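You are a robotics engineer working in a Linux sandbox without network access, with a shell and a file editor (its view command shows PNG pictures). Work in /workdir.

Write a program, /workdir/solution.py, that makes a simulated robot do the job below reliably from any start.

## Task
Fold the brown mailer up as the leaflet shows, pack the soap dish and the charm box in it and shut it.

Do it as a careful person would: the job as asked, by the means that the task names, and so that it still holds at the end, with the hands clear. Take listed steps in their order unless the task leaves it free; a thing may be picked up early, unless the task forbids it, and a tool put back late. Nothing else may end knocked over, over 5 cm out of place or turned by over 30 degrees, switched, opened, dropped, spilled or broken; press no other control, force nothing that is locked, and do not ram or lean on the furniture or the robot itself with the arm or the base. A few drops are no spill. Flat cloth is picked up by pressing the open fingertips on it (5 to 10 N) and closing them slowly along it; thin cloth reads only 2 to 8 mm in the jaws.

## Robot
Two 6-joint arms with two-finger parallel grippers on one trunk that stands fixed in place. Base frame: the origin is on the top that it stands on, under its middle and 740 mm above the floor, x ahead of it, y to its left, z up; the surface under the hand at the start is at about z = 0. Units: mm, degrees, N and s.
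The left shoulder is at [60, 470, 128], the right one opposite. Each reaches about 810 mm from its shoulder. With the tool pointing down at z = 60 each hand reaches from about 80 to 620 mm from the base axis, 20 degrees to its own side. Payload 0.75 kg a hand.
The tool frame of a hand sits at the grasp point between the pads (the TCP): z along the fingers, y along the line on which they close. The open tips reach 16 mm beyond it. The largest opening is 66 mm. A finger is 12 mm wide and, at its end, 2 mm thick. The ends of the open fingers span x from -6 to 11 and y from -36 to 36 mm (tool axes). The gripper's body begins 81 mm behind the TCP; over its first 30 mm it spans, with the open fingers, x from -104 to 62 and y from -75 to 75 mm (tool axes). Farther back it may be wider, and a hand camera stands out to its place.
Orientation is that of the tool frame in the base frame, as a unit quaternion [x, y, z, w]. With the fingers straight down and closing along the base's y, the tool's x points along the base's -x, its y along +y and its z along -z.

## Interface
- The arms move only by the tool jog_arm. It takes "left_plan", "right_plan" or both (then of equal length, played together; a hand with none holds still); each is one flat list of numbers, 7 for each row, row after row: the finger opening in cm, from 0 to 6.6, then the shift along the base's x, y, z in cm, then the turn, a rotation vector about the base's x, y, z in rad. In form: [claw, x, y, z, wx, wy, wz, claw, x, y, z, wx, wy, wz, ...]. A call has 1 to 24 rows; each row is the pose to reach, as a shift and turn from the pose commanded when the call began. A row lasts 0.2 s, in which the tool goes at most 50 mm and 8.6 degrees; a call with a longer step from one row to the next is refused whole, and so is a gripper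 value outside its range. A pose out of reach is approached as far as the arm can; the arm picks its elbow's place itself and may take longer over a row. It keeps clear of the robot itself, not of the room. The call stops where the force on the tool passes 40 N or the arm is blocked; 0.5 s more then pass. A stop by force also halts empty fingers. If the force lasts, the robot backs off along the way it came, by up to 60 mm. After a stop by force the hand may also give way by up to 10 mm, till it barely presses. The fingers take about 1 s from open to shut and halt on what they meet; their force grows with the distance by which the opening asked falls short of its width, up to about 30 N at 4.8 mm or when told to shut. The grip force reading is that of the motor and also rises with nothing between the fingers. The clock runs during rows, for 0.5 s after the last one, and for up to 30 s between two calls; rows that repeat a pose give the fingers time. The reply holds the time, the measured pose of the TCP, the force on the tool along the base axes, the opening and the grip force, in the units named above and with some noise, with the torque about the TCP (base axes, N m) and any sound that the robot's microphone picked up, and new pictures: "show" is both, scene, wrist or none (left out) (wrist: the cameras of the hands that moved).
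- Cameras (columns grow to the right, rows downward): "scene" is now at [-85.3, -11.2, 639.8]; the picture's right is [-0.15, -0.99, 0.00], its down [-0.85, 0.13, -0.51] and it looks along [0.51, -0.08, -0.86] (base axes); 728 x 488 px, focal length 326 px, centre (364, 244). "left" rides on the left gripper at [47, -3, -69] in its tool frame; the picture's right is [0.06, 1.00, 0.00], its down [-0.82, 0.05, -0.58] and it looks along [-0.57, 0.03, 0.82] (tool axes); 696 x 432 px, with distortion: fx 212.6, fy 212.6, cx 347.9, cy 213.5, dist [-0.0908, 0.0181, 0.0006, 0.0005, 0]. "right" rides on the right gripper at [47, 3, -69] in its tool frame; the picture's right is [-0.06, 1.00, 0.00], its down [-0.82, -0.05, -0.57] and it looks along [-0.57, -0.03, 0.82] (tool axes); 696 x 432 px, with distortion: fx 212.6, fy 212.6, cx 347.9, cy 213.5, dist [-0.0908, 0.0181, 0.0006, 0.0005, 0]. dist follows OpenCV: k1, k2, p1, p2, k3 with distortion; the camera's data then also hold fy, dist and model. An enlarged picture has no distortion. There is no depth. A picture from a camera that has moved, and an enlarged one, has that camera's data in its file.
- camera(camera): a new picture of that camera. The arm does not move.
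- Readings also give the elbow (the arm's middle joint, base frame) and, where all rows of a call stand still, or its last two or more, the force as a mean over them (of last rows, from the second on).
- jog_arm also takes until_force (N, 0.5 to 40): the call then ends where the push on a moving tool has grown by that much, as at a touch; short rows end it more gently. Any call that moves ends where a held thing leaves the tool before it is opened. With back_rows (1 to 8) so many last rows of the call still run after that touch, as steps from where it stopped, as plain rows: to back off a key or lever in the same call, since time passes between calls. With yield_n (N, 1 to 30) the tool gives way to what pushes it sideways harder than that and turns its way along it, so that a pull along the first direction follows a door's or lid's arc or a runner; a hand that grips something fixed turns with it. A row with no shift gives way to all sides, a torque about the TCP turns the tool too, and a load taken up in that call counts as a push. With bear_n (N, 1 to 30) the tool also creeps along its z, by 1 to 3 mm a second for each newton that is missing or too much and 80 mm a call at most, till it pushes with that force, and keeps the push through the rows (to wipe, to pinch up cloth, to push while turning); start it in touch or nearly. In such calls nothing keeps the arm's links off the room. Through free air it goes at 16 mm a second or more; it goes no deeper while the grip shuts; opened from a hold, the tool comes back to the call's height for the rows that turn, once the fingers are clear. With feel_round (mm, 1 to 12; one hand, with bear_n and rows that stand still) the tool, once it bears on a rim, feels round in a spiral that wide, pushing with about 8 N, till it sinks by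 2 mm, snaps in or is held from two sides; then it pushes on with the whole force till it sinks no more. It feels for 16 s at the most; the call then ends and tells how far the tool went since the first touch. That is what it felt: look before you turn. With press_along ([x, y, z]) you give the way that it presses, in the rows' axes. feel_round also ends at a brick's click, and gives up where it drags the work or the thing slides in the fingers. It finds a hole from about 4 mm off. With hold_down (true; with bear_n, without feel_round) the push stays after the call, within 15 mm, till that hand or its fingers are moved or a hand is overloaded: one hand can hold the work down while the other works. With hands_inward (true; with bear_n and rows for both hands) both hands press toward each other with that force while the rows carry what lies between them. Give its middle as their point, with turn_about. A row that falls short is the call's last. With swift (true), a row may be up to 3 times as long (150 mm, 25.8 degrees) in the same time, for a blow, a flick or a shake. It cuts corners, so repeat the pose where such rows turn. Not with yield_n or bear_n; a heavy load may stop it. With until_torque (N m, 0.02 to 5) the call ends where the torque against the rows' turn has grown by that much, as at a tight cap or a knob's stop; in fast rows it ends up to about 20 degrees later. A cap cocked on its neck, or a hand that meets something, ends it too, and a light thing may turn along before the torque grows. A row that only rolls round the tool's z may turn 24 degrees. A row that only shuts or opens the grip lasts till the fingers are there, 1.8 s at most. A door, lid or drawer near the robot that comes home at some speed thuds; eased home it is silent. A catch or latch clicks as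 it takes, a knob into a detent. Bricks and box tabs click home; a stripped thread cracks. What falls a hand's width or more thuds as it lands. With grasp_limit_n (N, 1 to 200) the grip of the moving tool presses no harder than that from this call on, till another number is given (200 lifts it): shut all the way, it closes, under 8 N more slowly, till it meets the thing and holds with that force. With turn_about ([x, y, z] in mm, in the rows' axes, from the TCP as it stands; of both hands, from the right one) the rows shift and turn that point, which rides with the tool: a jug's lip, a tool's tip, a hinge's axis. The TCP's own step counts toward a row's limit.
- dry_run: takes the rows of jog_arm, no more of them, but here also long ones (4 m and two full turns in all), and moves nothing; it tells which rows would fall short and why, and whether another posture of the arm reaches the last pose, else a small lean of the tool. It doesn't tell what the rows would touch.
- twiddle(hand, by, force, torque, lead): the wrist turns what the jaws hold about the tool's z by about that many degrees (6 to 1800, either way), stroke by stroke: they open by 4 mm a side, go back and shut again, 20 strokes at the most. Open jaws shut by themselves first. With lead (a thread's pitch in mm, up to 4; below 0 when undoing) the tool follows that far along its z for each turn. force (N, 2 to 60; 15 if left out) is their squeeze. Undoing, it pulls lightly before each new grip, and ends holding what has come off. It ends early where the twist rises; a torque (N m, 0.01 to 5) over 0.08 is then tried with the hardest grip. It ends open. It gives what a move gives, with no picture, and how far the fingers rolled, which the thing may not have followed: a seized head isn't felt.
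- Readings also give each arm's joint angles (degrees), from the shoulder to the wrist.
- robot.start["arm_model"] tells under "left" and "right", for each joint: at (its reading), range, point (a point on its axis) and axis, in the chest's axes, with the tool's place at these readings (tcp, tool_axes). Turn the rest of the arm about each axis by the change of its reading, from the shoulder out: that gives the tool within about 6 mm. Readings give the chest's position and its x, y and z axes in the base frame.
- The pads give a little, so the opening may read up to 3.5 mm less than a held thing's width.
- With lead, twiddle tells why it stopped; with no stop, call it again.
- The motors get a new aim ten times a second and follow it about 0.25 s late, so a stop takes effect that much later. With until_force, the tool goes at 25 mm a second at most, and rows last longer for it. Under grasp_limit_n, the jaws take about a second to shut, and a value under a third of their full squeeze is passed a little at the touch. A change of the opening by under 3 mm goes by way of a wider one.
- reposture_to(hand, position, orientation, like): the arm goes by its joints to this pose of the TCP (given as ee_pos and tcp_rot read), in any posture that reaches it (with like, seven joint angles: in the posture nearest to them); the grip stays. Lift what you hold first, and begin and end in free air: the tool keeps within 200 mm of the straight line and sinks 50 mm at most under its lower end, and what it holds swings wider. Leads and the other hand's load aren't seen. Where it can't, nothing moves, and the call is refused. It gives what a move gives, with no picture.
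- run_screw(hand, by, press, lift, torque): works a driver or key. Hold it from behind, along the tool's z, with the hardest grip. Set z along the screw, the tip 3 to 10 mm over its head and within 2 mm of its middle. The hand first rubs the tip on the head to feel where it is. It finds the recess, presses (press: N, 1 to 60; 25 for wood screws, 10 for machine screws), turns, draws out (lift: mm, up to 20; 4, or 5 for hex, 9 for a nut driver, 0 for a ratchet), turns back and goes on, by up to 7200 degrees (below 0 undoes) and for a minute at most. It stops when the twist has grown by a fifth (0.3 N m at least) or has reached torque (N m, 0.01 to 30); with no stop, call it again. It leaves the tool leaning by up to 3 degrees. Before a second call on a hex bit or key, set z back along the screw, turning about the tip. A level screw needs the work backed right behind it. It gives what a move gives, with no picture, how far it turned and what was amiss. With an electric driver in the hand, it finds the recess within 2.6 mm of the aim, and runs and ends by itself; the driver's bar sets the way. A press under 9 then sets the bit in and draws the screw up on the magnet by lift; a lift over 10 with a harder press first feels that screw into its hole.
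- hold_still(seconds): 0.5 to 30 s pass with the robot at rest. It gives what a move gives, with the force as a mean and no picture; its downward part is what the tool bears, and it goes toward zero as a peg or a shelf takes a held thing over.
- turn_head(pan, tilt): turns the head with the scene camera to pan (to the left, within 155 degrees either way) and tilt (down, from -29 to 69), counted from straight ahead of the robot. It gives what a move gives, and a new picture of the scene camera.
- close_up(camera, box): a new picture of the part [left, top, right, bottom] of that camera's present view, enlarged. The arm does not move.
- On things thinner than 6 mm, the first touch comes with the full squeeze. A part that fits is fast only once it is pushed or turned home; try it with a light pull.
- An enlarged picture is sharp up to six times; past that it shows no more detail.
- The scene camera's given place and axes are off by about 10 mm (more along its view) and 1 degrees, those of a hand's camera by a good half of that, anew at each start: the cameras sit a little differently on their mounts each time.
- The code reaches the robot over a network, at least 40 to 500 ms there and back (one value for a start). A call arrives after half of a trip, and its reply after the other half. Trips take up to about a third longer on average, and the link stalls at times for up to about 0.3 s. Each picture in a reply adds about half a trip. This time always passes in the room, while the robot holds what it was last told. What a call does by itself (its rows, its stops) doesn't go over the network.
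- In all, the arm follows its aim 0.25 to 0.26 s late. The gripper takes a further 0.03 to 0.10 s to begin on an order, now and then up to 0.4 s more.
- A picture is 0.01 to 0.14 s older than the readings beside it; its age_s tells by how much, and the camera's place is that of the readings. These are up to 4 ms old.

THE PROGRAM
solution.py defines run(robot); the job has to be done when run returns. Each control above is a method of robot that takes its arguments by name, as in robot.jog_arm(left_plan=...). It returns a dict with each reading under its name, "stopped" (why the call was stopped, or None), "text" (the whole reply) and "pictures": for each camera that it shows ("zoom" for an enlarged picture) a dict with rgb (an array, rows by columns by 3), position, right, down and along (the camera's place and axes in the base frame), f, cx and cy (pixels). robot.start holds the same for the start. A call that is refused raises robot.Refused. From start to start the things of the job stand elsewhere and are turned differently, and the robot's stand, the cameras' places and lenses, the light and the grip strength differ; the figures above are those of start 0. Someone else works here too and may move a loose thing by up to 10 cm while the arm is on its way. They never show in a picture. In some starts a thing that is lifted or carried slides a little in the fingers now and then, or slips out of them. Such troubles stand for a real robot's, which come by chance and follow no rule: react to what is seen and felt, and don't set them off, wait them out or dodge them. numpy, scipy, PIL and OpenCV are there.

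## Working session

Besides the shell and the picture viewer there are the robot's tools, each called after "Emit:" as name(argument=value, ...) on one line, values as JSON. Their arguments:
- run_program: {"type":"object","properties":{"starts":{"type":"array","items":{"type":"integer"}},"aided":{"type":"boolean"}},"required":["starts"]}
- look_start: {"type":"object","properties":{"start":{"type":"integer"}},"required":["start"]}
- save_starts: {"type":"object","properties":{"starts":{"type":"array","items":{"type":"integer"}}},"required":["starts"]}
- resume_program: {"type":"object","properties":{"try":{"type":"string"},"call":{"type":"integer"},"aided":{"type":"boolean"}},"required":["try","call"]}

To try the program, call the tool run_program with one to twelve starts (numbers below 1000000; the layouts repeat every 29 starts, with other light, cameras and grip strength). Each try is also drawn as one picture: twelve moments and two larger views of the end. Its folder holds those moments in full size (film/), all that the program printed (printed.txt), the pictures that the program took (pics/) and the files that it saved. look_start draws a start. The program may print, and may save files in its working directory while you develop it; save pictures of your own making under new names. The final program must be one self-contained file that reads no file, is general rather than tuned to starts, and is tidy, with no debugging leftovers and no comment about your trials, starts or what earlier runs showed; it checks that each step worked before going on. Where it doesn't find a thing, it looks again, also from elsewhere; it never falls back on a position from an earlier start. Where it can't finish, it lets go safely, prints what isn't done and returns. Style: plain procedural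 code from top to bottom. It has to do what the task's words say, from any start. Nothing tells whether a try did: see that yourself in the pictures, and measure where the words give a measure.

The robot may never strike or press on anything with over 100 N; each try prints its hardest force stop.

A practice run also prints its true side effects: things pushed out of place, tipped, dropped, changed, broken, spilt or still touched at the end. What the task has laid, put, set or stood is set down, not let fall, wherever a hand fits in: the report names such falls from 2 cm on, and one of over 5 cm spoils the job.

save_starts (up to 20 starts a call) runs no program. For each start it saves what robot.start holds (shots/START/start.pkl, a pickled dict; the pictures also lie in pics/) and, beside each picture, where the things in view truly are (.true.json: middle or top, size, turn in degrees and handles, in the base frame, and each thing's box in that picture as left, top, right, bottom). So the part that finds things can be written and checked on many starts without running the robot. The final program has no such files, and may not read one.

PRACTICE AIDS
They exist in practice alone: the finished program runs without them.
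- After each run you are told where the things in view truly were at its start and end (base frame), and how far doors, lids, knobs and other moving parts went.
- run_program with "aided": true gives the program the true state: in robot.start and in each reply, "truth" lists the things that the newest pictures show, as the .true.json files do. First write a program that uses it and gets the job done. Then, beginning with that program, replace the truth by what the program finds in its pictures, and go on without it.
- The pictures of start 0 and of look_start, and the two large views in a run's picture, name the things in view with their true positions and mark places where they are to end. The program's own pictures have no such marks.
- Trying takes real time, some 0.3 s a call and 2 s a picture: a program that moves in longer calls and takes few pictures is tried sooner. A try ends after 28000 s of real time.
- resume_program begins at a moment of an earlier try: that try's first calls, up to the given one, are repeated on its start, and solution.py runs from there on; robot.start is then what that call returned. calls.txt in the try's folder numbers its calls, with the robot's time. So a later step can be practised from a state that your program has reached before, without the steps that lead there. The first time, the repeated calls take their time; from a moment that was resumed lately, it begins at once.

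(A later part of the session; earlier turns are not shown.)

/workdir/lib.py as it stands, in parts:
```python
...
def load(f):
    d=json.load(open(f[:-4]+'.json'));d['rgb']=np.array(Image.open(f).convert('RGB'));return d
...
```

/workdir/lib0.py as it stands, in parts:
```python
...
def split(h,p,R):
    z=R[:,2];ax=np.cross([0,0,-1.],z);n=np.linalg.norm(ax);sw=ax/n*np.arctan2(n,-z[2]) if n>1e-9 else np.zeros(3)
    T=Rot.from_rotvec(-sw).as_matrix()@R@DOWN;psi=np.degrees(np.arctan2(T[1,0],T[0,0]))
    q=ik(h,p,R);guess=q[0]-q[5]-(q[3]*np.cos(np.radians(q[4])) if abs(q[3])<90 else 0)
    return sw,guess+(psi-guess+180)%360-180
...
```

Emit:
run_program(starts=[116,117,118,119,120,121,122,123,124,139])

```text
start 116: the program ran to its end; ended at 1084 s after 633 calls; force stops 0; side effects: none; picture: runs/104_start116/film.png
truly, at the start (base frame, mm): brown mailer middle [99.0, -143.0, 2.0], turned -97.0 degrees; soap dish middle [309.0, -415.0, 9.0], turned 176.0 degrees; brown mailer inside top [103.0, -143.0, 3.0], turned -97.0 degrees; charm box middle [183.0, 131.0, 9.0], turned -167.0 degrees; marbled canister middle [555.0, 495.0, 55.0], turned -89.0 degrees; marbled canister middle [565.0, 380.0, 55.0], turned -98.0 degrees; brown mailer right lid wing middle [257.0, -261.0, 2.0], turned to 0.0 degrees (shut 90.0, open 0.0); folded teal t-shirt middle [355.0, 656.0, 30.0], turned -89.0 degrees; brown mailer right back ear middle [170.0, -262.0, 2.0], turned to 0.0 degrees (shut 90.0, open 0.0); folded teal t-shirt middle [361.0, 661.0, 10.0], turned -91.0 degrees; brown mailer right inner wall middle [77.0, -325.0, 2.0], turned to 0.0 degrees (shut 90.0, open 0.0); brown mailer tuck flap middle [348.0, -173.0, 2.0], turned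 to -0.0 degrees (shut 90.0, open 0.0); brown mailer lid middle [268.0, -163.0, 2.0], turned to -0.0 degrees (shut 90.0, open 0.0); brown mailer right wall top middle [81.0, -292.0, 2.0], turned to 0.0 degrees (shut 90.0, open 0.0); pen pot middle [560.0, 250.0, 49.0], turned -90.0 degrees; brown mailer right outer wall middle [85.0, -260.0, 2.0], turned to -0.0 degrees (shut 90.0, open 0.0)
truly, at the end (base frame, mm): brown mailer middle [153.0, 2.0, 2.0], turned 89.0 degrees; brown mailer right wall top middle [154.0, 87.0, 61.0], turned to 84.7 degrees (shut 90.0, open 0.0); brown mailer left wall top middle [152.0, -83.0, 61.0], turned to 86.3 degrees (shut 90.0, open 0.0); brown mailer right outer wall middle [154.0, 90.0, 31.0], turned to 89.5 degrees (shut 90.0, open 0.0); brown mailer left outer wall middle [152.0, -87.0, 31.0], turned to 89.5 degrees (shut 90.0, open 0.0); brown mailer right inner wall middle [154.0, 83.0, 32.0], turned to 94.5 degrees (shut 90.0, open 0.0); brown mailer left inner wall middle [152.0, -80.0, 32.0], turned to 93.0 degrees (shut 90.0, open 0.0); brown mailer right lid wing middle [154.0, 76.0, 37.0], turned to 96.1 degrees (shut 90.0, open 0.0); brown mailer left lid wing middle [152.0, -73.0, 37.0], turned to 96.1 degrees (shut 90.0, open 0.0); brown mailer lid middle [153.0, 2.0, 58.0], turned to 91.1 degrees (shut 90.0, open 0.0); brown mailer front wall middle [210.0, 1.0, 31.0], turned to 89.1 degrees (shut 90.0, open 0.0); brown mailer tuck flap middle [207.0, 1.0, 30.0], turned to 88.5 degrees (shut 90.0, open 0.0); brown mailer back wall middle [97.0, 2.0, 31.0], turned to 91.3 degrees (shut 90.0, open 0.0); leaflet middle [504.0, -132.0, 133.0], turned -94.0 degrees; pen pot middle [560.0, 250.0, 49.0], turned -90.0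 degrees; marbled canister middle [565.0, 380.0, 55.0], turned -98.0 degrees
truly, parts that move: brown mailer right lid wing turns from 90 (shut) to 0 (open) degrees: 0 at the start, 0 to 162.4 on the way, 96.1 at the end; brown mailer right back ear turns from 90 (shut) to 0 (open) degrees: 0 at the start, -21.8 to 145 on the way, 89.5 at the end; brown mailer right inner wall turns from 90 (shut) to 0 (open) degrees: 0 at the start, 0 to 110.1 on the way, 94.5 at the end; brown mailer tuck flap turns from 90 (shut) to 0 (open) degrees: -0 at the start, -1.3 to 123.7 on the way, 88.5 at the end; brown mailer lid turns from 90 (shut) to 0 (open) degrees: -0 at the start, -3.7 to 91.1 on the way, 91.1 at the end; brown mailer right wall top turns from 90 (shut) to 0 (open) degrees: 0 at the start, 0 to 97.9 on the way, 84.7 at the end; brown mailer right outer wall turns from 90 (shut) to 0 (open) degrees: -0 at the start, -0.1 to 90.4 on the way, 89.5 at the end; brown mailer back wall turns from 90 (shut) to 0 (open) degrees: -0 at the start, -0.1 to 145.8 on the way, 91.3 at the end
A step has to be done again: a flap could not be gripped.
A step has to be done again: the soap dish is not in the hand.
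The mailer is folded, packed and shut.

start 117: the program ran to its end; ended at 906 s after 460 calls; force stops 0; side effects: none; picture: runs/104_start117/film.png
truly, at the start (base frame, mm): brown mailer middle [202.0, 26.0, 2.0], turned 93.0 degrees; soap dish middle [235.0, 400.0, 9.0], turned 36.0 degrees; brown mailer inside top [198.0, 26.0, 3.0], turned 93.0 degrees; charm box middle [27.0, -192.0, 9.0], turned -15.0 degrees; brown mailer left front ear middle [293.0, -79.0, 2.0], turned to -0.0 degrees (shut 90.0, open 0.0); brown mailer front wall middle [287.0, 31.0, 2.0], turned to 0.0 degrees (shut 90.0, open 0.0); brown mailer left outer wall middle [209.0, -92.0, 2.0], turned to -0.0 degrees (shut 90.0, open 0.0); brown mailer left wall top middle [210.0, -125.0, 2.0], turned to 0.0 degrees (shut 90.0, open 0.0); brown mailer left inner wall middle [212.0, -157.0, 2.0], turned to 0.0 degrees (shut 90.0, open 0.0); brown mailer right front ear middle [280.0, 140.0, 2.0], turned to -0.0 degrees (shut 90.0, open 0.0); brown mailer left back ear middle [124.0, -89.0, 2.0], turned to 0.0 degrees (shut 90.0, open 0.0); brown mailer back wall middle [116.0, 21.0, 2.0], turned to -0.0 degrees (shut 90.0, open 0.0); brown mailer right outer wall middle [195.0, 144.0, 2.0], turned to -0.0 degrees (shut 90.0, open 0.0); brown mailer right wall top middle [193.0, 176.0, 2.0], turned to 0.0 degrees (shut 90.0, open 0.0); brown mailer right back ear middle [111.0, 131.0, 2.0], turned to 0.0 degrees (shut 90.0, open 0.0); brown mailer right inner wall middle [191.0, 209.0, 2.0], turned to 0.0 degrees (shut 90.0, open 0.0)
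truly, at the end (base frame, mm): brown mailer middle [226.0, -2.0, 2.0], turned 88.0 degrees; brown mailer left wall top middle [222.0, -87.0, 61.0], turned to 85.7 degrees (shut 90.0, open 0.0); brown mailer right wall top middle [229.0, 83.0, 61.0], turned to 85.3 degrees (shut 90.0, open 0.0); brown mailer left outer wall middle [222.0, -90.0, 31.0], turned to 89.5 degrees (shut 90.0, open 0.0); brown mailer right outer wall middle [230.0, 87.0, 31.0], turned to 89.5 degrees (shut 90.0, open 0.0); brown mailer left inner wall middle [222.0, -83.0, 32.0], turned to 93.6 degrees (shut 90.0, open 0.0); brown mailer right inner wall middle [229.0, 79.0, 32.0], turned to 94.0 degrees (shut 90.0, open 0.0); brown mailer right lid wing middle [228.0, 73.0, 37.0], turned to 95.8 degrees (shut 90.0, open 0.0); brown mailer left lid wing middle [222.0, -75.0, 37.0], turned to 100.2 degrees (shut 90.0, open 0.0); brown mailer lid middle [225.0, -2.0, 58.0], turned to 91.9 degrees (shut 90.0, open 0.0); brown mailer front wall middle [282.0, -4.0, 31.0], turned to 89.9 degrees (shut 90.0, open 0.0); brown mailer tuck flap middle [279.0, -4.0, 30.0], turned to 87.6 degrees (shut 90.0, open 0.0); brown mailer back wall middle [170.0, 0.0, 31.0], turned to 90.5 degrees (shut 90.0, open 0.0)
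truly, parts that move: brown mailer left front ear turns from 90 (shut) to 0 (open) degrees: -0 at the start, -35.1 to 149.8 on the way, 89.5 at the end; brown mailer front wall turns from 90 (shut) to 0 (open) degrees: 0 at the start, 0 to 150.3 on the way, 89.9 at the end; brown mailer left outer wall turns from 90 (shut) to 0 (open) degrees: -0 at the start, -0 to 90.4 on the way, 89.5 at the end; brown mailer left wall top turns from 90 (shut) to 0 (open) degrees: 0 at the start, 0 to 91.6 on the way, 85.7 at the end; brown mailer left inner wall turns from 90 (shut) to 0 (open) degrees: 0 at the start, 0 to 109.3 on the way, 93.6 at the end; brown mailer right front ear turns from 90 (shut) to 0 (open) degrees: -0 at the start, -35.1 to 150.3 on the way, 89.5 at the end; brown mailer left back ear turns from 90 (shut) to 0 (open) degrees: 0 at the start, -19.4 to 150.5 on the way, 89.5 at the end; brown mailer back wall turns from 90 (shut) to 0 (open) degrees: -0 at the start, -0.1 to 144.9 on the way, 90.5 at the end
The mailer is folded, packed and shut.

start 118: the program ran to its end; ended at 889 s after 445 calls; force stops 0; side effects: none; picture: runs/104_start118/film.png
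truly, at the start (base frame, mm): brown mailer middle [176.0, -4.0, 2.0], turned 75.0 degrees; soap dish middle [63.0, 269.0, 9.0], turned -146.0 degrees; brown mailer inside top [173.0, -3.0, 3.0], turned 75.0 degrees; charm box middle [185.0, -298.0, 9.0], turned 166.0 degrees; brown mailer right front ear middle [287.0, 80.0, 2.0], turned to -0.0 degrees (shut 90.0, open 0.0); brown mailer right wall top middle [216.0, 141.0, 2.0], turned to 0.0 degrees (shut 90.0, open 0.0); brown mailer right outer wall middle [207.0, 110.0, 2.0], turned to -0.0 degrees (shut 90.0, open 0.0); brown mailer right inner wall middle [224.0, 173.0, 2.0], turned to 0.0 degrees (shut 90.0, open 0.0); brown mailer front wall middle [259.0, -27.0, 2.0], turned to 0.0 degrees (shut 90.0, open 0.0); brown mailer right back ear middle [123.0, 124.0, 2.0], turned to 0.0 degrees (shut 90.0, open 0.0); brown mailer left front ear middle [230.0, -132.0, 2.0], turned to -0.0 degrees (shut 90.0, open 0.0); brown mailer back wall middle [93.0, 18.0, 2.0], turned to -0.0 degrees (shut 90.0, open 0.0); brown mailer left outer wall middle [146.0, -118.0, 2.0], turned to -0.0 degrees (shut 90.0, open 0.0); brown mailer left wall top middle [137.0, -150.0, 2.0], turned to 0.0 degrees (shut 90.0, open 0.0); brown mailer left inner wall middle [129.0, -181.0, 2.0], turned to 0.0 degrees (shut 90.0, open 0.0); brown mailer right lid wing middle [37.0, 135.0, 2.0], turned to 0.0 degrees (shut 90.0, open 0.0)
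truly, at the end (base frame, mm): brown mailer middle [234.0, -6.0, 2.0], turned 89.0 degrees; brown mailer left wall top middle [232.0, -92.0, 61.0], turned to 86.0 degrees (shut 90.0, open 0.0); brown mailer right wall top middle [235.0, 79.0, 61.0], turned to 86.3 degrees (shut 90.0, open 0.0); brown mailer left front ear middle [264.0, -92.0, 30.0], turned to 89.5 degrees (shut 90.0, open 0.0); brown mailer right front ear middle [267.0, 78.0, 30.0], turned to 89.5 degrees (shut 90.0, open 0.0); brown mailer left outer wall middle [232.0, -95.0, 31.0], turned to 89.5 degrees (shut 90.0, open 0.0); brown mailer right outer wall middle [235.0, 82.0, 31.0], turned to 89.5 degrees (shut 90.0, open 0.0); brown mailer left inner wall middle [232.0, -88.0, 32.0], turned to 93.2 degrees (shut 90.0, open 0.0); brown mailer right inner wall middle [235.0, 75.0, 32.0], turned to 93.0 degrees (shut 90.0, open 0.0); brown mailer left lid wing middle [229.0, -80.0, 37.0], turned to 99.2 degrees (shut 90.0, open 0.0); brown mailer right lid wing middle [231.0, 67.0, 37.0], turned to 98.7 degrees (shut 90.0, open 0.0); brown mailer lid middle [230.0, -6.0, 58.0], turned to 94.0 degrees (shut 90.0, open 0.0); brown mailer front wall middle [291.0, -7.0, 31.0], turned to 88.6 degrees (shut 90.0, open 0.0); brown mailer tuck flap middle [286.0, -7.0, 30.0], turned to 85.3 degrees (shut 90.0, open 0.0); brown mailer back wall middle [176.0, -6.0, 31.0], turned to 88.4 degrees (shut 90.0, open 0.0)
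truly, parts that move: brown mailer right front ear turns from 90 (shut) to 0 (open) degrees: -0 at the start, -37.9 to 151.6 on the way, 89.5 at the end; brown mailer right wall top turns from 90 (shut) to 0 (open) degrees: 0 at the start, 0 to 98 on the way, 86.3 at the end; brown mailer right outer wall turns from 90 (shut) to 0 (open) degrees: -0 at the start, -0 to 90.5 on the way, 89.5 at the end; brown mailer right inner wall turns from 90 (shut) to 0 (open) degrees: 0 at the start, 0 to 102.8 on the way, 93 at the end; brown mailer front wall turns from 90 (shut) to 0 (open) degrees: 0 at the start, 0 to 151 on the way, 88.6 at the end; brown mailer right back ear turns from 90 (shut) to 0 (open) degrees: 0 at the start, -21.6 to 145.8 on the way, 89.5 at the end; brown mailer left front ear turns from 90 (shut) to 0 (open) degrees: -0 at the start, -37.9 to 150 on the way, 89.5 at the end; brown mailer back wall turns from 90 (shut) to 0 (open) degrees: -0 at the start, -0.1 to 145.6 on the way, 88.4 at the end
The mailer is folded, packed and shut.

start 119: the program ran to its end; ended at 886 s after 460 calls; force stops 0; side effects: none; picture: runs/104_start119/film.png
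truly, at the start (base frame, mm): brown mailer middle [214.0, -6.0, 2.0], turned 55.0 degrees; soap dish middle [199.0, 308.0, 9.0], turned 30.0 degrees; brown mailer inside top [211.0, -3.0, 3.0], turned 55.0 degrees; charm box middle [139.0, -269.0, 9.0], turned -176.0 degrees; brown mailer right inner wall middle [321.0, 143.0, 2.0], turned to 0.0 degrees (shut 90.0, open 0.0); brown mailer right wall top middle [302.0, 117.0, 2.0], turned to 0.0 degrees (shut 90.0, open 0.0); brown mailer right outer wall middle [283.0, 90.0, 2.0], turned to -0.0 degrees (shut 90.0, open 0.0); brown mailer right back ear middle [209.0, 133.0, 2.0], turned to 0.0 degrees (shut 90.0, open 0.0); brown mailer right front ear middle [347.0, 35.0, 2.0], turned to -0.0 degrees (shut 90.0, open 0.0); brown mailer left front ear middle [220.0, -144.0, 2.0], turned to -0.0 degrees (shut 90.0, open 0.0); brown mailer front wall middle [284.0, -55.0, 2.0], turned to 0.0 degrees (shut 90.0, open 0.0); brown mailer left outer wall middle [146.0, -102.0, 2.0], turned to -0.0 degrees (shut 90.0, open 0.0); brown mailer right lid wing middle [132.0, 174.0, 2.0], turned to 0.0 degrees (shut 90.0, open 0.0); brown mailer left wall top middle [127.0, -128.0, 2.0], turned to 0.0 degrees (shut 90.0, open 0.0); brown mailer back wall middle [144.0, 44.0, 2.0], turned to -0.0 degrees (shut 90.0, open 0.0); brown mailer left inner wall middle [108.0, -155.0, 2.0], turned to 0.0 degrees (shut 90.0, open 0.0)
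truly, at the end (base frame, mm): brown mailer middle [240.0, -5.0, 2.0], turned 86.0 degrees; brown mailer left wall top middle [235.0, -90.0, 61.0], turned to 84.5 degrees (shut 90.0, open 0.0); brown mailer right wall top middle [246.0, 80.0, 61.0], turned to 84.6 degrees (shut 90.0, open 0.0); brown mailer left outer wall middle [234.0, -93.0, 31.0], turned to 89.6 degrees (shut 90.0, open 0.0); brown mailer right outer wall middle [246.0, 83.0, 31.0], turned to 89.5 degrees (shut 90.0, open 0.0); brown mailer left inner wall middle [235.0, -86.0, 32.0], turned to 94.8 degrees (shut 90.0, open 0.0); brown mailer right inner wall middle [245.0, 76.0, 32.0], turned to 94.7 degrees (shut 90.0, open 0.0); brown mailer left lid wing middle [235.0, -80.0, 37.0], turned to 95.3 degrees (shut 90.0, open 0.0); brown mailer right lid wing middle [245.0, 69.0, 37.0], turned to 98.3 degrees (shut 90.0, open 0.0); brown mailer lid middle [240.0, -5.0, 58.0], turned to 91.1 degrees (shut 90.0, open 0.0); brown mailer front wall middle [297.0, -9.0, 31.0], turned to 89.1 degrees (shut 90.0, open 0.0); brown mailer tuck flap middle [294.0, -8.0, 30.0], turned to 88.5 degrees (shut 90.0, open 0.0); brown mailer back wall middle [184.0, -1.0, 31.0], turned to 91.3 degrees (shut 90.0, open 0.0)
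truly, parts that move: brown mailer right inner wall turns from 90 (shut) to 0 (open) degrees: 0 at the start, 0 to 110.1 on the way, 94.7 at the end; brown mailer right wall top turns from 90 (shut) to 0 (open) degrees: 0 at the start, 0 to 97.6 on the way, 84.6 at the end; brown mailer right outer wall turns from 90 (shut) to 0 (open) degrees: -0 at the start, -0 to 90.4 on the way, 89.5 at the end; brown mailer right back ear turns from 90 (shut) to 0 (open) degrees: 0 at the start, -27.8 to 135.7 on the way, 89.5 at the end; brown mailer right front ear turns from 90 (shut) to 0 (open) degrees: -0 at the start, -32.9 to 152.9 on the way, 89.5 at the end; brown mailer left front ear turns from 90 (shut) to 0 (open) degrees: -0 at the start, -32.9 to 153.8 on the way, 89.5 at the end; brown mailer front wall turns from 90 (shut) to 0 (open) degrees: 0 at the start, 0 to 149.8 on the way, 89.1 at the end; brown mailer left outer wall turns from 90 (shut) to 0 (open) degrees: -0 at the start, -0.1 to 90.4 on the way, 89.6 at the end
The mailer is folded, packed and shut.

start 120: the program ran to its end; ended at 846 s after 454 calls; force stops 0; side effects: none; picture: runs/104_start120/film.png
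truly, at the start (base frame, mm): brown mailer middle [204.0, -6.0, 2.0], turned 113.0 degrees; soap dish middle [174.0, 316.0, 9.0], turned -58.0 degrees; brown mailer inside top [200.0, -7.0, 3.0], turned 113.0 degrees; charm box middle [228.0, -292.0, 9.0], turned -89.0 degrees; brown mailer right front ear middle [239.0, 128.0, 2.0], turned to -0.0 degrees (shut 90.0, open 0.0); brown mailer front wall middle [283.0, 28.0, 2.0], turned to 0.0 degrees (shut 90.0, open 0.0); brown mailer left inner wall middle [275.0, -174.0, 2.0], turned to 0.0 degrees (shut 90.0, open 0.0); brown mailer left wall top middle [262.0, -145.0, 2.0], turned to 0.0 degrees (shut 90.0, open 0.0); brown mailer left front ear middle [325.0, -74.0, 2.0], turned to -0.0 degrees (shut 90.0, open 0.0); brown mailer left outer wall middle [250.0, -114.0, 2.0], turned to -0.0 degrees (shut 90.0, open 0.0); brown mailer right outer wall middle [158.0, 103.0, 2.0], turned to -0.0 degrees (shut 90.0, open 0.0); brown mailer right wall top middle [145.0, 133.0, 2.0], turned to 0.0 degrees (shut 90.0, open 0.0); brown mailer right inner wall middle [133.0, 163.0, 2.0], turned to 0.0 degrees (shut 90.0, open 0.0); brown mailer left back ear middle [168.0, -140.0, 2.0], turned to 0.0 degrees (shut 90.0, open 0.0); brown mailer right back ear middle [83.0, 63.0, 2.0], turned to 0.0 degrees (shut 90.0, open 0.0); brown mailer back wall middle [125.0, -39.0, 2.0], turned to -0.0 degrees (shut 90.0, open 0.0)
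truly, at the end (base frame, mm): brown mailer right wall top middle [228.0, 93.0, 61.0], turned to 85.4 degrees (shut 90.0, open 0.0); brown mailer left wall top middle [225.0, -77.0, 61.0], turned to 86.5 degrees (shut 90.0, open 0.0); brown mailer right outer wall middle [228.0, 96.0, 31.0], turned to 89.5 degrees (shut 90.0, open 0.0); brown mailer left outer wall middle [225.0, -81.0, 31.0], turned to 89.5 degrees (shut 90.0, open 0.0); brown mailer right inner wall middle [227.0, 89.0, 32.0], turned to 93.8 degrees (shut 90.0, open 0.0); brown mailer left inner wall middle [225.0, -74.0, 32.0], turned to 92.8 degrees (shut 90.0, open 0.0); brown mailer right lid wing middle [227.0, 80.0, 37.0], turned to 101.7 degrees (shut 90.0, open 0.0); brown mailer left lid wing middle [225.0, -67.0, 37.0], turned to 96.0 degrees (shut 90.0, open 0.0); brown mailer front wall middle [283.0, 7.0, 31.0], turned to 89.1 degrees (shut 90.0, open 0.0); brown mailer lid middle [226.0, 8.0, 58.0], turned to 91.1 degrees (shut 90.0, open 0.0); brown mailer tuck flap middle [280.0, 7.0, 30.0], turned to 88.5 degrees (shut 90.0, open 0.0); brown mailer back wall middle [170.0, 9.0, 31.0], turned to 91.3 degrees (shut 90.0, open 0.0)
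truly, parts that move: brown mailer right front ear turns from 90 (shut) to 0 (open) degrees: -0 at the start, -40.2 to 150.3 on the way, 89.5 at the end; brown mailer front wall turns from 90 (shut) to 0 (open) degrees: 0 at the start, 0 to 151.6 on the way, 89.1 at the end; brown mailer left inner wall turns from 90 (shut) to 0 (open) degrees: 0 at the start, 0 to 103.1 on the way, 92.8 at the end; brown mailer left wall top turns from 90 (shut) to 0 (open) degrees: 0 at the start, 0 to 90.7 on the way, 86.5 at the end; brown mailer left front ear turns from 90 (shut) to 0 (open) degrees: -0 at the start, -40.2 to 151.2 on the way, 89.5 at the end; brown mailer left outer wall turns from 90 (shut) to 0 (open) degrees: -0 at the start, -0 to 90.4 on the way, 89.5 at the end; brown mailer right outer wall turns from 90 (shut) to 0 (open) degrees: -0 at the start, -0 to 90.4 on the way, 89.5 at the end; brown mailer right wall top turns from 90 (shut) to 0 (open) degrees: 0 at the start, 0 to 97.5 on the way, 85.4 at the end
The mailer is folded, packed and shut.

start 121: the program ran to its end; ended at 855 s after 467 calls; force stops 0; side effects: none; picture: runs/104_start121/film.png
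truly, at the start (base frame, mm): brown mailer middle [179.0, -11.0, 2.0], turned 112.0 degrees; soap dish middle [266.0, 284.0, 9.0], turned -108.0 degrees; brown mailer inside top [176.0, -12.0, 3.0], turned 112.0 degrees; charm box middle [251.0, -348.0, 9.0], turned 73.0 degrees; brown mailer front wall middle [259.0, 21.0, 2.0], turned to -0.0 degrees (shut 90.0, open 0.0); brown mailer right front ear middle [216.0, 123.0, 2.0], turned to -0.0 degrees (shut 90.0, open 0.0); brown mailer left inner wall middle [249.0, -181.0, 2.0], turned to 0.0 degrees (shut 90.0, open 0.0); brown mailer left front ear middle [299.0, -81.0, 2.0], turned to 0.0 degrees (shut 90.0, open 0.0); brown mailer left wall top middle [236.0, -151.0, 2.0], turned to 0.0 degrees (shut 90.0, open 0.0); brown mailer right outer wall middle [135.0, 98.0, 2.0], turned to -0.0 degrees (shut 90.0, open 0.0); brown mailer right wall top middle [123.0, 129.0, 2.0], turned to 0.0 degrees (shut 90.0, open 0.0); brown mailer left outer wall middle [224.0, -120.0, 2.0], turned to -0.0 degrees (shut 90.0, open 0.0); brown mailer right inner wall middle [110.0, 159.0, 2.0], turned to 0.0 degrees (shut 90.0, open 0.0); brown mailer back wall middle [100.0, -43.0, 2.0], turned to -0.0 degrees (shut 90.0, open 0.0); brown mailer right back ear middle [60.0, 59.0, 2.0], turned to 0.0 degrees (shut 90.0, open 0.0); brown mailer left back ear middle [143.0, -145.0, 2.0], turned to 0.0 degrees (shut 90.0, open 0.0)
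truly, at the end (base frame, mm): brown mailer middle [232.0, 0.0, 2.0], turned 91.0 degrees; brown mailer left wall top middle [234.0, -85.0, 61.0], turned to 84.5 degrees (shut 90.0, open 0.0); brown mailer right wall top middle [230.0, 85.0, 61.0], turned to 87.1 degrees (shut 90.0, open 0.0); brown mailer left outer wall middle [235.0, -88.0, 31.0], turned to 89.5 degrees (shut 90.0, open 0.0); brown mailer right outer wall middle [230.0, 89.0, 31.0], turned to 89.5 degrees (shut 90.0, open 0.0); brown mailer left inner wall middle [234.0, -81.0, 32.0], turned to 94.7 degrees (shut 90.0, open 0.0); brown mailer right inner wall middle [230.0, 82.0, 32.0], turned to 92.2 degrees (shut 90.0, open 0.0); brown mailer left lid wing middle [234.0, -73.0, 37.0], turned to 100.3 degrees (shut 90.0, open 0.0); brown mailer right lid wing middle [230.0, 76.0, 37.0], turned to 93.0 degrees (shut 90.0, open 0.0); brown mailer lid middle [232.0, 0.0, 58.0], turned to 91.1 degrees (shut 90.0, open 0.0); brown mailer front wall middle [290.0, 2.0, 31.0], turned to 88.2 degrees (shut 90.0, open 0.0); brown mailer tuck flap middle [286.0, 2.0, 30.0], turned to 88.4 degrees (shut 90.0, open 0.0); brown mailer back wall middle [176.0, -1.0, 31.0], turned to 91.3 degrees (shut 90.0, open 0.0)
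truly, parts that move: brown mailer front wall turns from 90 (shut) to 0 (open) degrees: -0 at the start, -0 to 148.7 on the way, 88.2 at the end; brown mailer right front ear turns from 90 (shut) to 0 (open) degrees: -0 at the start, -28.3 to 153.1 on the way, 89.5 at the end; brown mailer left inner wall turns from 90 (shut) to 0 (open) degrees: 0 at the start, 0 to 109.3 on the way, 94.7 at the end; brown mailer left front ear turns from 90 (shut) to 0 (open) degrees: 0 at the start, -28.3 to 150.3 on the way, 89.5 at the end; brown mailer left wall top turns from 90 (shut) to 0 (open) degrees: 0 at the start, 0 to 91.3 on the way, 84.5 at the end; brown mailer right outer wall turns from 90 (shut) to 0 (open) degrees: -0 at the start, -0 to 90.4 on the way, 89.5 at the end; brown mailer right wall top turns from 90 (shut) to 0 (open) degrees: 0 at the start, 0 to 98.1 on the way, 87.1 at the end; brown mailer left outer wall turns from 90 (shut) to 0 (open) degrees: -0 at the start, -0 to 90.4 on the way, 89.5 at the end
The mailer is folded, packed and shut.

start 122: the program ran to its end; ended at 1112 s after 592 calls; force stops 0; side effects: none; picture: runs/104_start122/film.png
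truly, at the start (base frame, mm): brown mailer middle [167.0, 60.0, 2.0], turned -51.0 degrees; soap dish middle [65.0, -316.0, 9.0], turned 140.0 degrees; brown mailer inside top [170.0, 62.0, 3.0], turned -51.0 degrees; charm box middle [143.0, 325.0, 9.0], turned 36.0 degrees; leaflet middle [510.0, 13.0, 133.0], turned -93.0 degrees; brown mailer right inner wall middle [281.0, -83.0, 2.0], turned to 0.0 degrees (shut 90.0, open 0.0); brown mailer right back ear middle [301.0, 27.0, 2.0], turned to 0.0 degrees (shut 90.0, open 0.0); brown mailer right wall top middle [261.0, -58.0, 2.0], turned to 0.0 degrees (shut 90.0, open 0.0); brown mailer right outer wall middle [241.0, -32.0, 2.0], turned to -0.0 degrees (shut 90.0, open 0.0); brown mailer right lid wing middle [362.0, 90.0, 2.0], turned to 0.0 degrees (shut 90.0, open 0.0); brown mailer right front ear middle [169.0, -79.0, 2.0], turned to -0.0 degrees (shut 90.0, open 0.0); brown mailer tuck flap middle [362.0, 217.0, 2.0], turned to -0.0 degrees (shut 90.0, open 0.0); brown mailer back wall middle [234.0, 114.0, 2.0], turned to -0.0 degrees (shut 90.0, open 0.0); brown mailer left lid wing middle [238.0, 244.0, 2.0], turned to 0.0 degrees (shut 90.0, open 0.0); brown mailer lid middle [299.0, 167.0, 2.0], turned to -0.0 degrees (shut 90.0, open 0.0); brown mailer front wall middle [100.0, 6.0, 2.0], turned to 0.0 degrees (shut 90.0, open 0.0)
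truly, at the end (base frame, mm): brown mailer left wall top middle [158.0, -88.0, 61.0], turned to 85.9 degrees (shut 90.0, open 0.0); brown mailer right wall top middle [154.0, 83.0, 61.0], turned to 86.6 degrees (shut 90.0, open 0.0); brown mailer left outer wall middle [158.0, -91.0, 31.0], turned to 89.5 degrees (shut 90.0, open 0.0); brown mailer left inner wall middle [158.0, -84.0, 32.0], turned to 93.3 degrees (shut 90.0, open 0.0); brown mailer right outer wall middle [154.0, 86.0, 31.0], turned to 89.5 degrees (shut 90.0, open 0.0); brown mailer left lid wing middle [158.0, -77.0, 37.0], turned to 96.3 degrees (shut 90.0, open 0.0); brown mailer right inner wall middle [154.0, 79.0, 32.0], turned to 92.6 degrees (shut 90.0, open 0.0); brown mailer right lid wing middle [154.0, 73.0, 37.0], turned to 93.4 degrees (shut 90.0, open 0.0); brown mailer lid middle [156.0, -2.0, 58.0], turned to 91.1 degrees (shut 90.0, open 0.0); brown mailer front wall middle [213.0, -1.0, 31.0], turned to 89.1 degrees (shut 90.0, open 0.0); brown mailer back wall middle [100.0, -4.0, 31.0], turned to 91.3 degrees (shut 90.0, open 0.0); tape dispenser middle [535.0, -370.0, 36.0], turned -102.0 degrees; leaflet middle [510.0, 13.0, 133.0], turned -93.0 degrees; pen pot middle [560.0, 350.0, 49.0], turned -90.0 degrees; marbled canister middle [565.0, 480.0, 55.0], turned -98.0 degrees
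truly, parts that move: brown mailer right inner wall turns from 90 (shut) to 0 (open) degrees: 0 at the start, 0 to 101 on the way, 92.6 at the end; brown mailer right back ear turns from 90 (shut) to 0 (open) degrees: 0 at the start, -24.9 to 148.2 on the way, 89.5 at the end; brown mailer right wall top turns from 90 (shut) to 0 (open) degrees: 0 at the start, 0 to 98.2 on the way, 86.6 at the end; brown mailer right outer wall turns from 90 (shut) to 0 (open) degrees: -0 at the start, -0 to 90.4 on the way, 89.5 at the end; brown mailer right lid wing turns from 90 (shut) to 0 (open) degrees: 0 at the start, -28.8 to 157.9 on the way, 93.4 at the end; brown mailer right front ear turns from 90 (shut) to 0 (open) degrees: -0 at the start, -29.1 to 153.4 on the way, 89.5 at the end; brown mailer tuck flap turns from 90 (shut) to 0 (open) degrees: -0 at the start, -1 to 119 on the way, 88.4 at the end; brown mailer back wall turns from 90 (shut) to 0 (open) degrees: -0 at the start, -0.1 to 146.9 on the way, 91.3 at the end
The mailer is folded, packed and shut.

start 123: the program ran to its end; ended at 1024 s after 455 calls; force stops 0; side effects: none; picture: runs/104_start123/film.png
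truly, at the start (base frame, mm): brown mailer middle [118.0, -41.0, 2.0], turned 92.0 degrees; soap dish middle [221.0, 286.0, 9.0], turned -80.0 degrees; brown mailer inside top [114.0, -41.0, 3.0], turned 92.0 degrees; charm box middle [30.0, -337.0, 9.0], turned -8.0 degrees; brown mailer right front ear middle [199.0, 71.0, 2.0], turned to -0.0 degrees (shut 90.0, open 0.0); brown mailer front wall middle [204.0, -39.0, 2.0], turned to 0.0 degrees (shut 90.0, open 0.0); brown mailer right outer wall middle [115.0, 77.0, 2.0], turned to -0.0 degrees (shut 90.0, open 0.0); brown mailer right wall top middle [114.0, 109.0, 2.0], turned to 0.0 degrees (shut 90.0, open 0.0); brown mailer right inner wall middle [113.0, 142.0, 2.0], turned to 0.0 degrees (shut 90.0, open 0.0); brown mailer left front ear middle [206.0, -149.0, 2.0], turned to -0.0 degrees (shut 90.0, open 0.0); brown mailer left inner wall middle [124.0, -224.0, 2.0], turned to 0.0 degrees (shut 90.0, open 0.0); brown mailer left wall top middle [123.0, -192.0, 2.0], turned to 0.0 degrees (shut 90.0, open 0.0); brown mailer left outer wall middle [122.0, -159.0, 2.0], turned to -0.0 degrees (shut 90.0, open 0.0); brown mailer right back ear middle [30.0, 66.0, 2.0], turned to 0.0 degrees (shut 90.0, open 0.0); brown mailer back wall middle [32.0, -44.0, 2.0], turned to -0.0 degrees (shut 90.0, open 0.0); brown mailer left back ear middle [37.0, -154.0, 2.0], turned to 0.0 degrees (shut 90.0, open 0.0)
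truly, at the end (base frame, mm): brown mailer left wall top middle [217.0, -86.0, 61.0], turned to 85.3 degrees (shut 90.0, open 0.0); brown mailer right wall top middle [216.0, 84.0, 61.0], turned to 86.4 degrees (shut 90.0, open 0.0); brown mailer right front ear middle [248.0, 85.0, 30.0], turned to 89.5 degrees (shut 90.0, open 0.0); brown mailer left outer wall middle [218.0, -89.0, 31.0], turned to 89.5 degrees (shut 90.0, open 0.0); brown mailer right outer wall middle [216.0, 88.0, 31.0], turned to 89.5 degrees (shut 90.0, open 0.0); brown mailer left inner wall middle [217.0, -82.0, 32.0], turned to 94.0 degrees (shut 90.0, open 0.0); brown mailer right inner wall middle [216.0, 81.0, 32.0], turned to 92.9 degrees (shut 90.0, open 0.0); brown mailer left lid wing middle [214.0, -76.0, 37.0], turned to 96.0 degrees (shut 90.0, open 0.0); brown mailer right lid wing middle [213.0, 72.0, 37.0], turned to 100.3 degrees (shut 90.0, open 0.0); brown mailer lid middle [214.0, -1.0, 58.0], turned to 93.9 degrees (shut 90.0, open 0.0); brown mailer front wall middle [274.0, 0.0, 31.0], turned to 89.4 degrees (shut 90.0, open 0.0); brown mailer tuck flap middle [269.0, 0.0, 30.0], turned to 85.4 degrees (shut 90.0, open 0.0); brown mailer back wall middle [160.0, -1.0, 31.0], turned to 88.5 degrees (shut 90.0, open 0.0)
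truly, parts that move: brown mailer right front ear turns from 90 (shut) to 0 (open) degrees: -0 at the start, -38.9 to 153.1 on the way, 89.5 at the end; brown mailer front wall turns from 90 (shut) to 0 (open) degrees: 0 at the start, 0 to 151.2 on the way, 89.4 at the end; brown mailer right outer wall turns from 90 (shut) to 0 (open) degrees: -0 at the start, -0 to 90.4 on the way, 89.5 at the end; brown mailer right wall top turns from 90 (shut) to 0 (open) degrees: 0 at the start, 0 to 97.9 on the way, 86.4 at the end; brown mailer right inner wall turns from 90 (shut) to 0 (open) degrees: 0 at the start, 0 to 106.9 on the way, 92.9 at the end; brown mailer left front ear turns from 90 (shut) to 0 (open) degrees: -0 at the start, -38.9 to 154.9 on the way, 89.5 at the end; brown mailer left inner wall turns from 90 (shut) to 0 (open) degrees: 0 at the start, 0 to 111.4 on the way, 94 at the end; brown mailer left wall top turns from 90 (shut) to 0 (open) degrees: 0 at the start, 0 to 98.1 on the way, 85.3 at the end
The mailer is folded, packed and shut.

start 124: the program ran to its end; ended at 839 s after 470 calls; force stops 0; side effects: none; picture: runs/104_start124/film.png
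truly, at the start (base frame, mm): brown mailer middle [158.0, 50.0, 2.0], turned 62.0 degrees; soap dish middle [190.0, 361.0, 9.0], turned -166.0 degrees; brown mailer inside top [154.0, 52.0, 3.0], turned 62.0 degrees; charm box middle [258.0, -290.0, 9.0], turned 71.0 degrees; brown mailer front wall middle [233.0, 11.0, 2.0], turned to 0.0 degrees (shut 90.0, open 0.0); brown mailer right front ear middle [284.0, 108.0, 2.0], turned to -0.0 degrees (shut 90.0, open 0.0); brown mailer left front ear middle [181.0, -86.0, 2.0], turned to -0.0 degrees (shut 90.0, open 0.0); brown mailer right inner wall middle [243.0, 213.0, 2.0], turned to 0.0 degrees (shut 90.0, open 0.0); brown mailer right wall top middle [228.0, 184.0, 2.0], turned to 0.0 degrees (shut 90.0, open 0.0); brown mailer right outer wall middle [212.0, 155.0, 2.0], turned to -0.0 degrees (shut 90.0, open 0.0); brown mailer left outer wall middle [103.0, -54.0, 2.0], turned to -0.0 degrees (shut 90.0, open 0.0); brown mailer right back ear middle [134.0, 187.0, 2.0], turned to 0.0 degrees (shut 90.0, open 0.0); brown mailer left wall top middle [87.0, -83.0, 2.0], turned to 0.0 degrees (shut 90.0, open 0.0); brown mailer left inner wall middle [72.0, -112.0, 2.0], turned to 0.0 degrees (shut 90.0, open 0.0); brown mailer back wall middle [81.0, 91.0, 2.0], turned to -0.0 degrees (shut 90.0, open 0.0); brown mailer right lid wing middle [52.0, 218.0, 2.0], turned to 0.0 degrees (shut 90.0, open 0.0)
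truly, at the end (base frame, mm): brown mailer middle [229.0, 1.0, 2.0], turned 91.0 degrees; brown mailer left wall top middle [230.0, -84.0, 61.0], turned to 85.6 degrees (shut 90.0, open 0.0); brown mailer right wall top middle [227.0, 86.0, 61.0], turned to 85.1 degrees (shut 90.0, open 0.0); brown mailer left outer wall middle [230.0, -88.0, 31.0], turned to 89.5 degrees (shut 90.0, open 0.0); brown mailer right outer wall middle [227.0, 89.0, 31.0], turned to 89.5 degrees (shut 90.0, open 0.0); brown mailer left inner wall middle [230.0, -81.0, 32.0], turned to 93.7 degrees (shut 90.0, open 0.0); brown mailer right inner wall middle [228.0, 82.0, 32.0], turned to 94.2 degrees (shut 90.0, open 0.0); brown mailer left lid wing middle [229.0, -74.0, 37.0], turned to 95.5 degrees (shut 90.0, open 0.0); brown mailer right lid wing middle [227.0, 76.0, 37.0], turned to 94.6 degrees (shut 90.0, open 0.0); brown mailer lid middle [228.0, 1.0, 58.0], turned to 91.1 degrees (shut 90.0, open 0.0); brown mailer front wall middle [286.0, 1.0, 31.0], turned to 89.1 degrees (shut 90.0, open 0.0); brown mailer tuck flap middle [283.0, 1.0, 30.0], turned to 88.4 degrees (shut 90.0, open 0.0); brown mailer back wall middle [173.0, 0.0, 31.0], turned to 91.3 degrees (shut 90.0, open 0.0)
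truly, parts that move: brown mailer front wall turns from 90 (shut) to 0 (open) degrees: 0 at the start, 0 to 149.6 on the way, 89.1 at the end; brown mailer right front ear turns from 90 (shut) to 0 (open) degrees: -0 at the start, -32.3 to 152.4 on the way, 89.5 at the end; brown mailer left front ear turns from 90 (shut) to 0 (open) degrees: -0 at the start, -32.3 to 148.8 on the way, 89.5 at the end; brown mailer right inner wall turns from 90 (shut) to 0 (open) degrees: 0 at the start, 0 to 109.3 on the way, 94.2 at the end; brown mailer right wall top turns from 90 (shut) to 0 (open) degrees: 0 at the start, 0 to 98 on the way, 85.1 at the end; brown mailer right outer wall turns from 90 (shut) to 0 (open) degrees: -0 at the start, -0 to 90.5 on the way, 89.5 at the end; brown mailer left outer wall turns from 90 (shut) to 0 (open) degrees: -0 at the start, -0.1 to 90.4 on the way, 89.5 at the end; brown mailer right back ear turns from 90 (shut) to 0 (open) degrees: 0 at the start, -21.9 to 155.4 on the way, 89.5 at the end
The mailer is folded, packed and shut.

start 139: the program ran to its end; ended at 935 s after 451 calls; force stops 0; side effects: none; picture: runs/104_start139/film.png
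truly, at the start (base frame, mm): brown mailer middle [154.0, -5.0, 2.0], turned 57.0 degrees; soap dish middle [92.0, 311.0, 9.0], turned -127.0 degrees; brown mailer inside top [151.0, -3.0, 3.0], turned 57.0 degrees; charm box middle [278.0, -180.0, 9.0], turned 166.0 degrees; brown mailer right inner wall middle [253.0, 149.0, 2.0], turned to 0.0 degrees (shut 90.0, open 0.0); brown mailer right wall top middle [236.0, 122.0, 2.0], turned to 0.0 degrees (shut 90.0, open 0.0); brown mailer right front ear middle [285.0, 41.0, 2.0], turned to -0.0 degrees (shut 90.0, open 0.0); brown mailer right outer wall middle [218.0, 94.0, 2.0], turned to -0.0 degrees (shut 90.0, open 0.0); brown mailer front wall middle [226.0, -51.0, 2.0], turned to 0.0 degrees (shut 90.0, open 0.0); brown mailer left front ear middle [165.0, -143.0, 2.0], turned to -0.0 degrees (shut 90.0, open 0.0); brown mailer right back ear middle [143.0, 133.0, 2.0], turned to 0.0 degrees (shut 90.0, open 0.0); brown mailer left outer wall middle [90.0, -104.0, 2.0], turned to -0.0 degrees (shut 90.0, open 0.0); brown mailer left wall top middle [72.0, -132.0, 2.0], turned to 0.0 degrees (shut 90.0, open 0.0); brown mailer left inner wall middle [55.0, -159.0, 2.0], turned to 0.0 degrees (shut 90.0, open 0.0); brown mailer right lid wing middle [64.0, 171.0, 2.0], turned to 0.0 degrees (shut 90.0, open 0.0); brown mailer back wall middle [82.0, 42.0, 2.0], turned to -0.0 degrees (shut 90.0, open 0.0)
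truly, at the end (base frame, mm): brown mailer middle [224.0, -3.0, 2.0], turned 91.0 degrees; brown mailer left wall top middle [225.0, -89.0, 61.0], turned to 85.4 degrees (shut 90.0, open 0.0); brown mailer right wall top middle [223.0, 82.0, 61.0], turned to 86.2 degrees (shut 90.0, open 0.0); brown mailer left outer wall middle [225.0, -92.0, 31.0], turned to 89.5 degrees (shut 90.0, open 0.0); brown mailer left inner wall middle [225.0, -85.0, 32.0], turned to 93.9 degrees (shut 90.0, open 0.0); brown mailer left lid wing middle [224.0, -78.0, 37.0], turned to 96.5 degrees (shut 90.0, open 0.0); brown mailer right outer wall middle [223.0, 85.0, 31.0], turned to 89.5 degrees (shut 90.0, open 0.0); brown mailer right inner wall middle [223.0, 78.0, 32.0], turned to 93.1 degrees (shut 90.0, open 0.0); brown mailer right lid wing middle [223.0, 71.0, 37.0], turned to 96.1 degrees (shut 90.0, open 0.0); brown mailer lid middle [224.0, -3.0, 58.0], turned to 91.1 degrees (shut 90.0, open 0.0); brown mailer front wall middle [281.0, -3.0, 31.0], turned to 89.1 degrees (shut 90.0, open 0.0); brown mailer tuck flap middle [278.0, -3.0, 30.0], turned to 88.5 degrees (shut 90.0, open 0.0); brown mailer back wall middle [168.0, -4.0, 31.0], turned to 91.3 degrees (shut 90.0, open 0.0)
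truly, parts that move: brown mailer right inner wall turns from 90 (shut) to 0 (open) degrees: 0 at the start, 0 to 108.5 on the way, 93.1 at the end; brown mailer right wall top turns from 90 (shut) to 0 (open) degrees: 0 at the start, 0 to 98 on the way, 86.2 at the end; brown mailer right front ear turns from 90 (shut) to 0 (open) degrees: -0 at the start, -33.8 to 151.6 on the way, 89.5 at the end; brown mailer right outer wall turns from 90 (shut) to 0 (open) degrees: -0 at the start, -0 to 90.5 on the way, 89.5 at the end; brown mailer front wall turns from 90 (shut) to 0 (open) degrees: 0 at the start, 0 to 150 on the way, 89.1 at the end; brown mailer left front ear turns from 90 (shut) to 0 (open) degrees: -0 at the start, -33.8 to 149.6 on the way, 89.5 at the end; brown mailer right back ear turns from 90 (shut) to 0 (open) degrees: 0 at the start, -23 to 147.6 on the way, 89.5 at the end; brown mailer left outer wall turns from 90 (shut) to 0 (open) degrees: -0 at the start, -0 to 90.4 on the way, 89.5 at the end
The mailer is folded, packed and shut.
```

View /workdir/runs/104_start116/film.png

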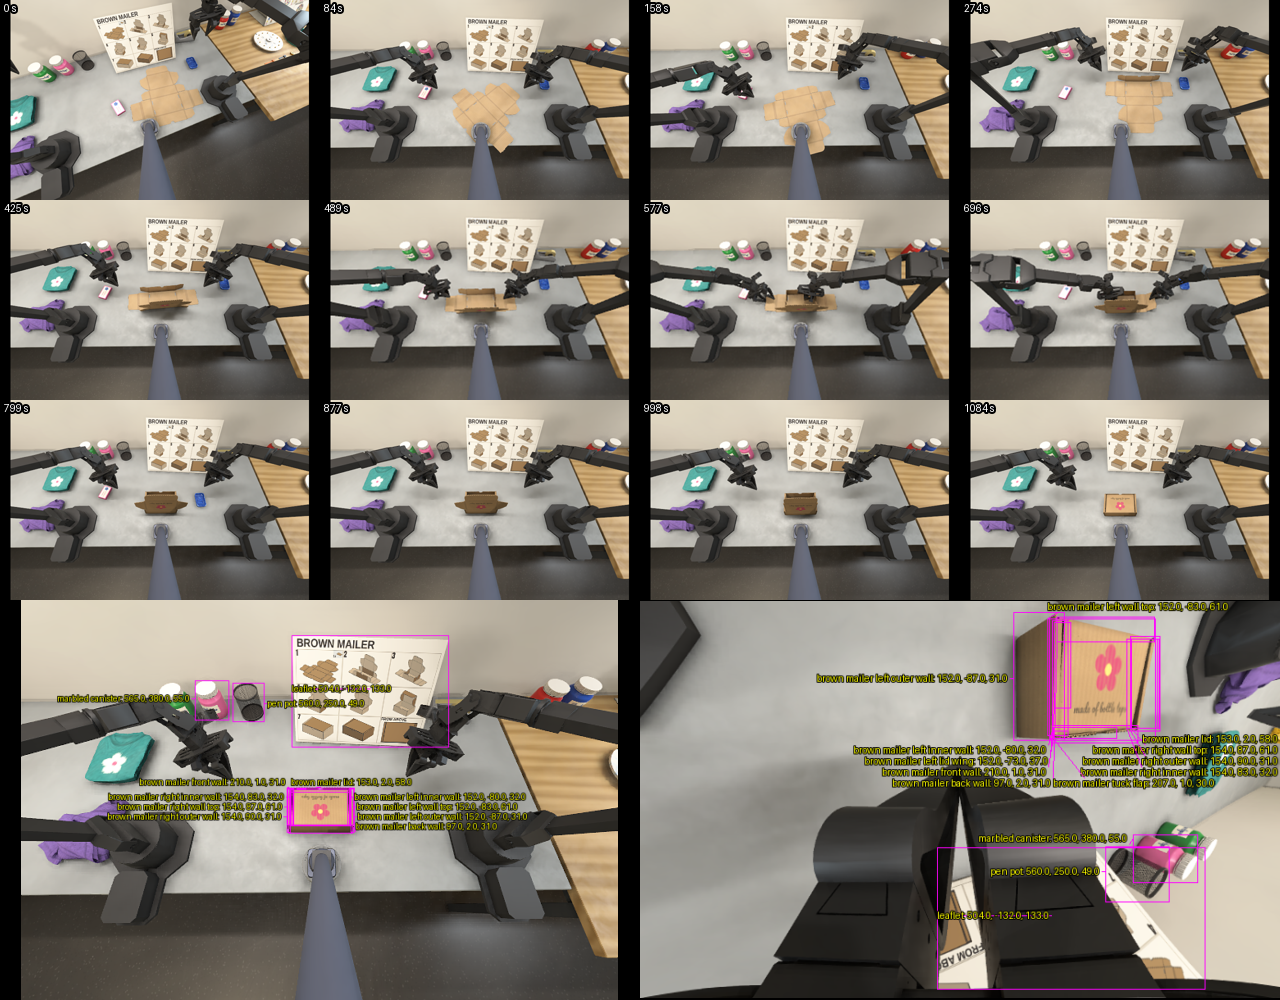

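```bash
cd /workdir && ls runs/104_start116 runs/104_start116/film && ls runs/104_start116/pics | tail -12 && cat m.py
```

```text
runs/104_start116:
calls.txt
film
film.png
pics
printed.txt
solution.py

runs/104_start116/film:
00_0s.png
01_84s.png
02_158s.png
03_274s.png
04_425s.png
05_489s.png
06_577s.png
07_696s.png
08_799s.png
09_877s.png
10_998s.png
11_1084s.png
623_scene.json
623_scene.png
624_left.json
624_left.png
625_right.json
625_right.png
666_scene.json
666_scene.png
667_left.json
667_left.png
668_right.json
668_right.png
import sys
from PIL import Image, ImageDraw
def mont(out, files, cols=2, w=None):
    ims=[Image.open(f).convert('RGB') for f in files]
    if w: ims=[i.resize((w,int(i.height*w/i.width)),Image.LANCZOS) for i in ims]
    W=max(i.width for i in ims);H=max(i.height for i in ims)
    rows=(len(ims)+cols-1)//cols
    M=Image.new('RGB',(W*cols,H*rows))
    for k,i in enumerate(ims):
        ImageDraw.Draw(i).text((3,3),'/'.join(files[k].split('/')[-3:]),fill=(255,255,0))
        M.paste(i,((k%cols)*W,(k//cols)*H))
    M.save(out)
if __name__=='__main__':
    mont(sys.argv[1],sys.argv[4:],int(sys.argv[2]),int(sys.argv[3]) or None)
```

```bash
cd /workdir && cat > ends.py <<'EOF'
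# python3 ends.py RUN : the last look inside, and the end as both the scene camera and a hand see it
import sys,glob,json,numpy as np
from PIL import Image,ImageDraw
run=int(sys.argv[1]);tiles=[]
for d in sorted(glob.glob('runs/%03d_start*'%run),key=lambda s:int(s.split('start')[1])):
    rs=sorted(glob.glob(d+'/pics/*_right.json'),key=lambda s:int(s.split('/')[-1].split('_')[0]))
    ins=[r for r in rs[10:] if abs(json.load(open(r))['position'][1])<130]
    ss=sorted(glob.glob(d+'/pics/*_scene.png'),key=lambda s:int(s.split('/')[-1].split('_')[0]))
    a=Image.open((ins[-1] if ins else rs[-1])[:-4]+'png').convert('RGB').crop((200,0,500,230)).resize((260,200))
    b=Image.open(ss[-1]).convert('RGB').crop((264,170,464,324)).resize((260,200),Image.LANCZOS)
    c=Image.open(rs[-1][:-4]+'png').convert('RGB').crop((380,0,680,230)).resize((260,200))
    t=Image.new('RGB',(780,200));[t.paste(x,(260*k,0)) for k,x in enumerate((a,b,c))]
    ImageDraw.Draw(t).text((3,3),d,fill=(255,255,0));tiles.append(t)
M=Image.new('RGB',(1560,200*((len(tiles)+1)//2)))
for k,t in enumerate(tiles): M.paste(t,(780*(k%2),200*(k//2)))
M.save('v/ends.png')
EOF
python3 ends.py 104
```

```text
(no output)
```

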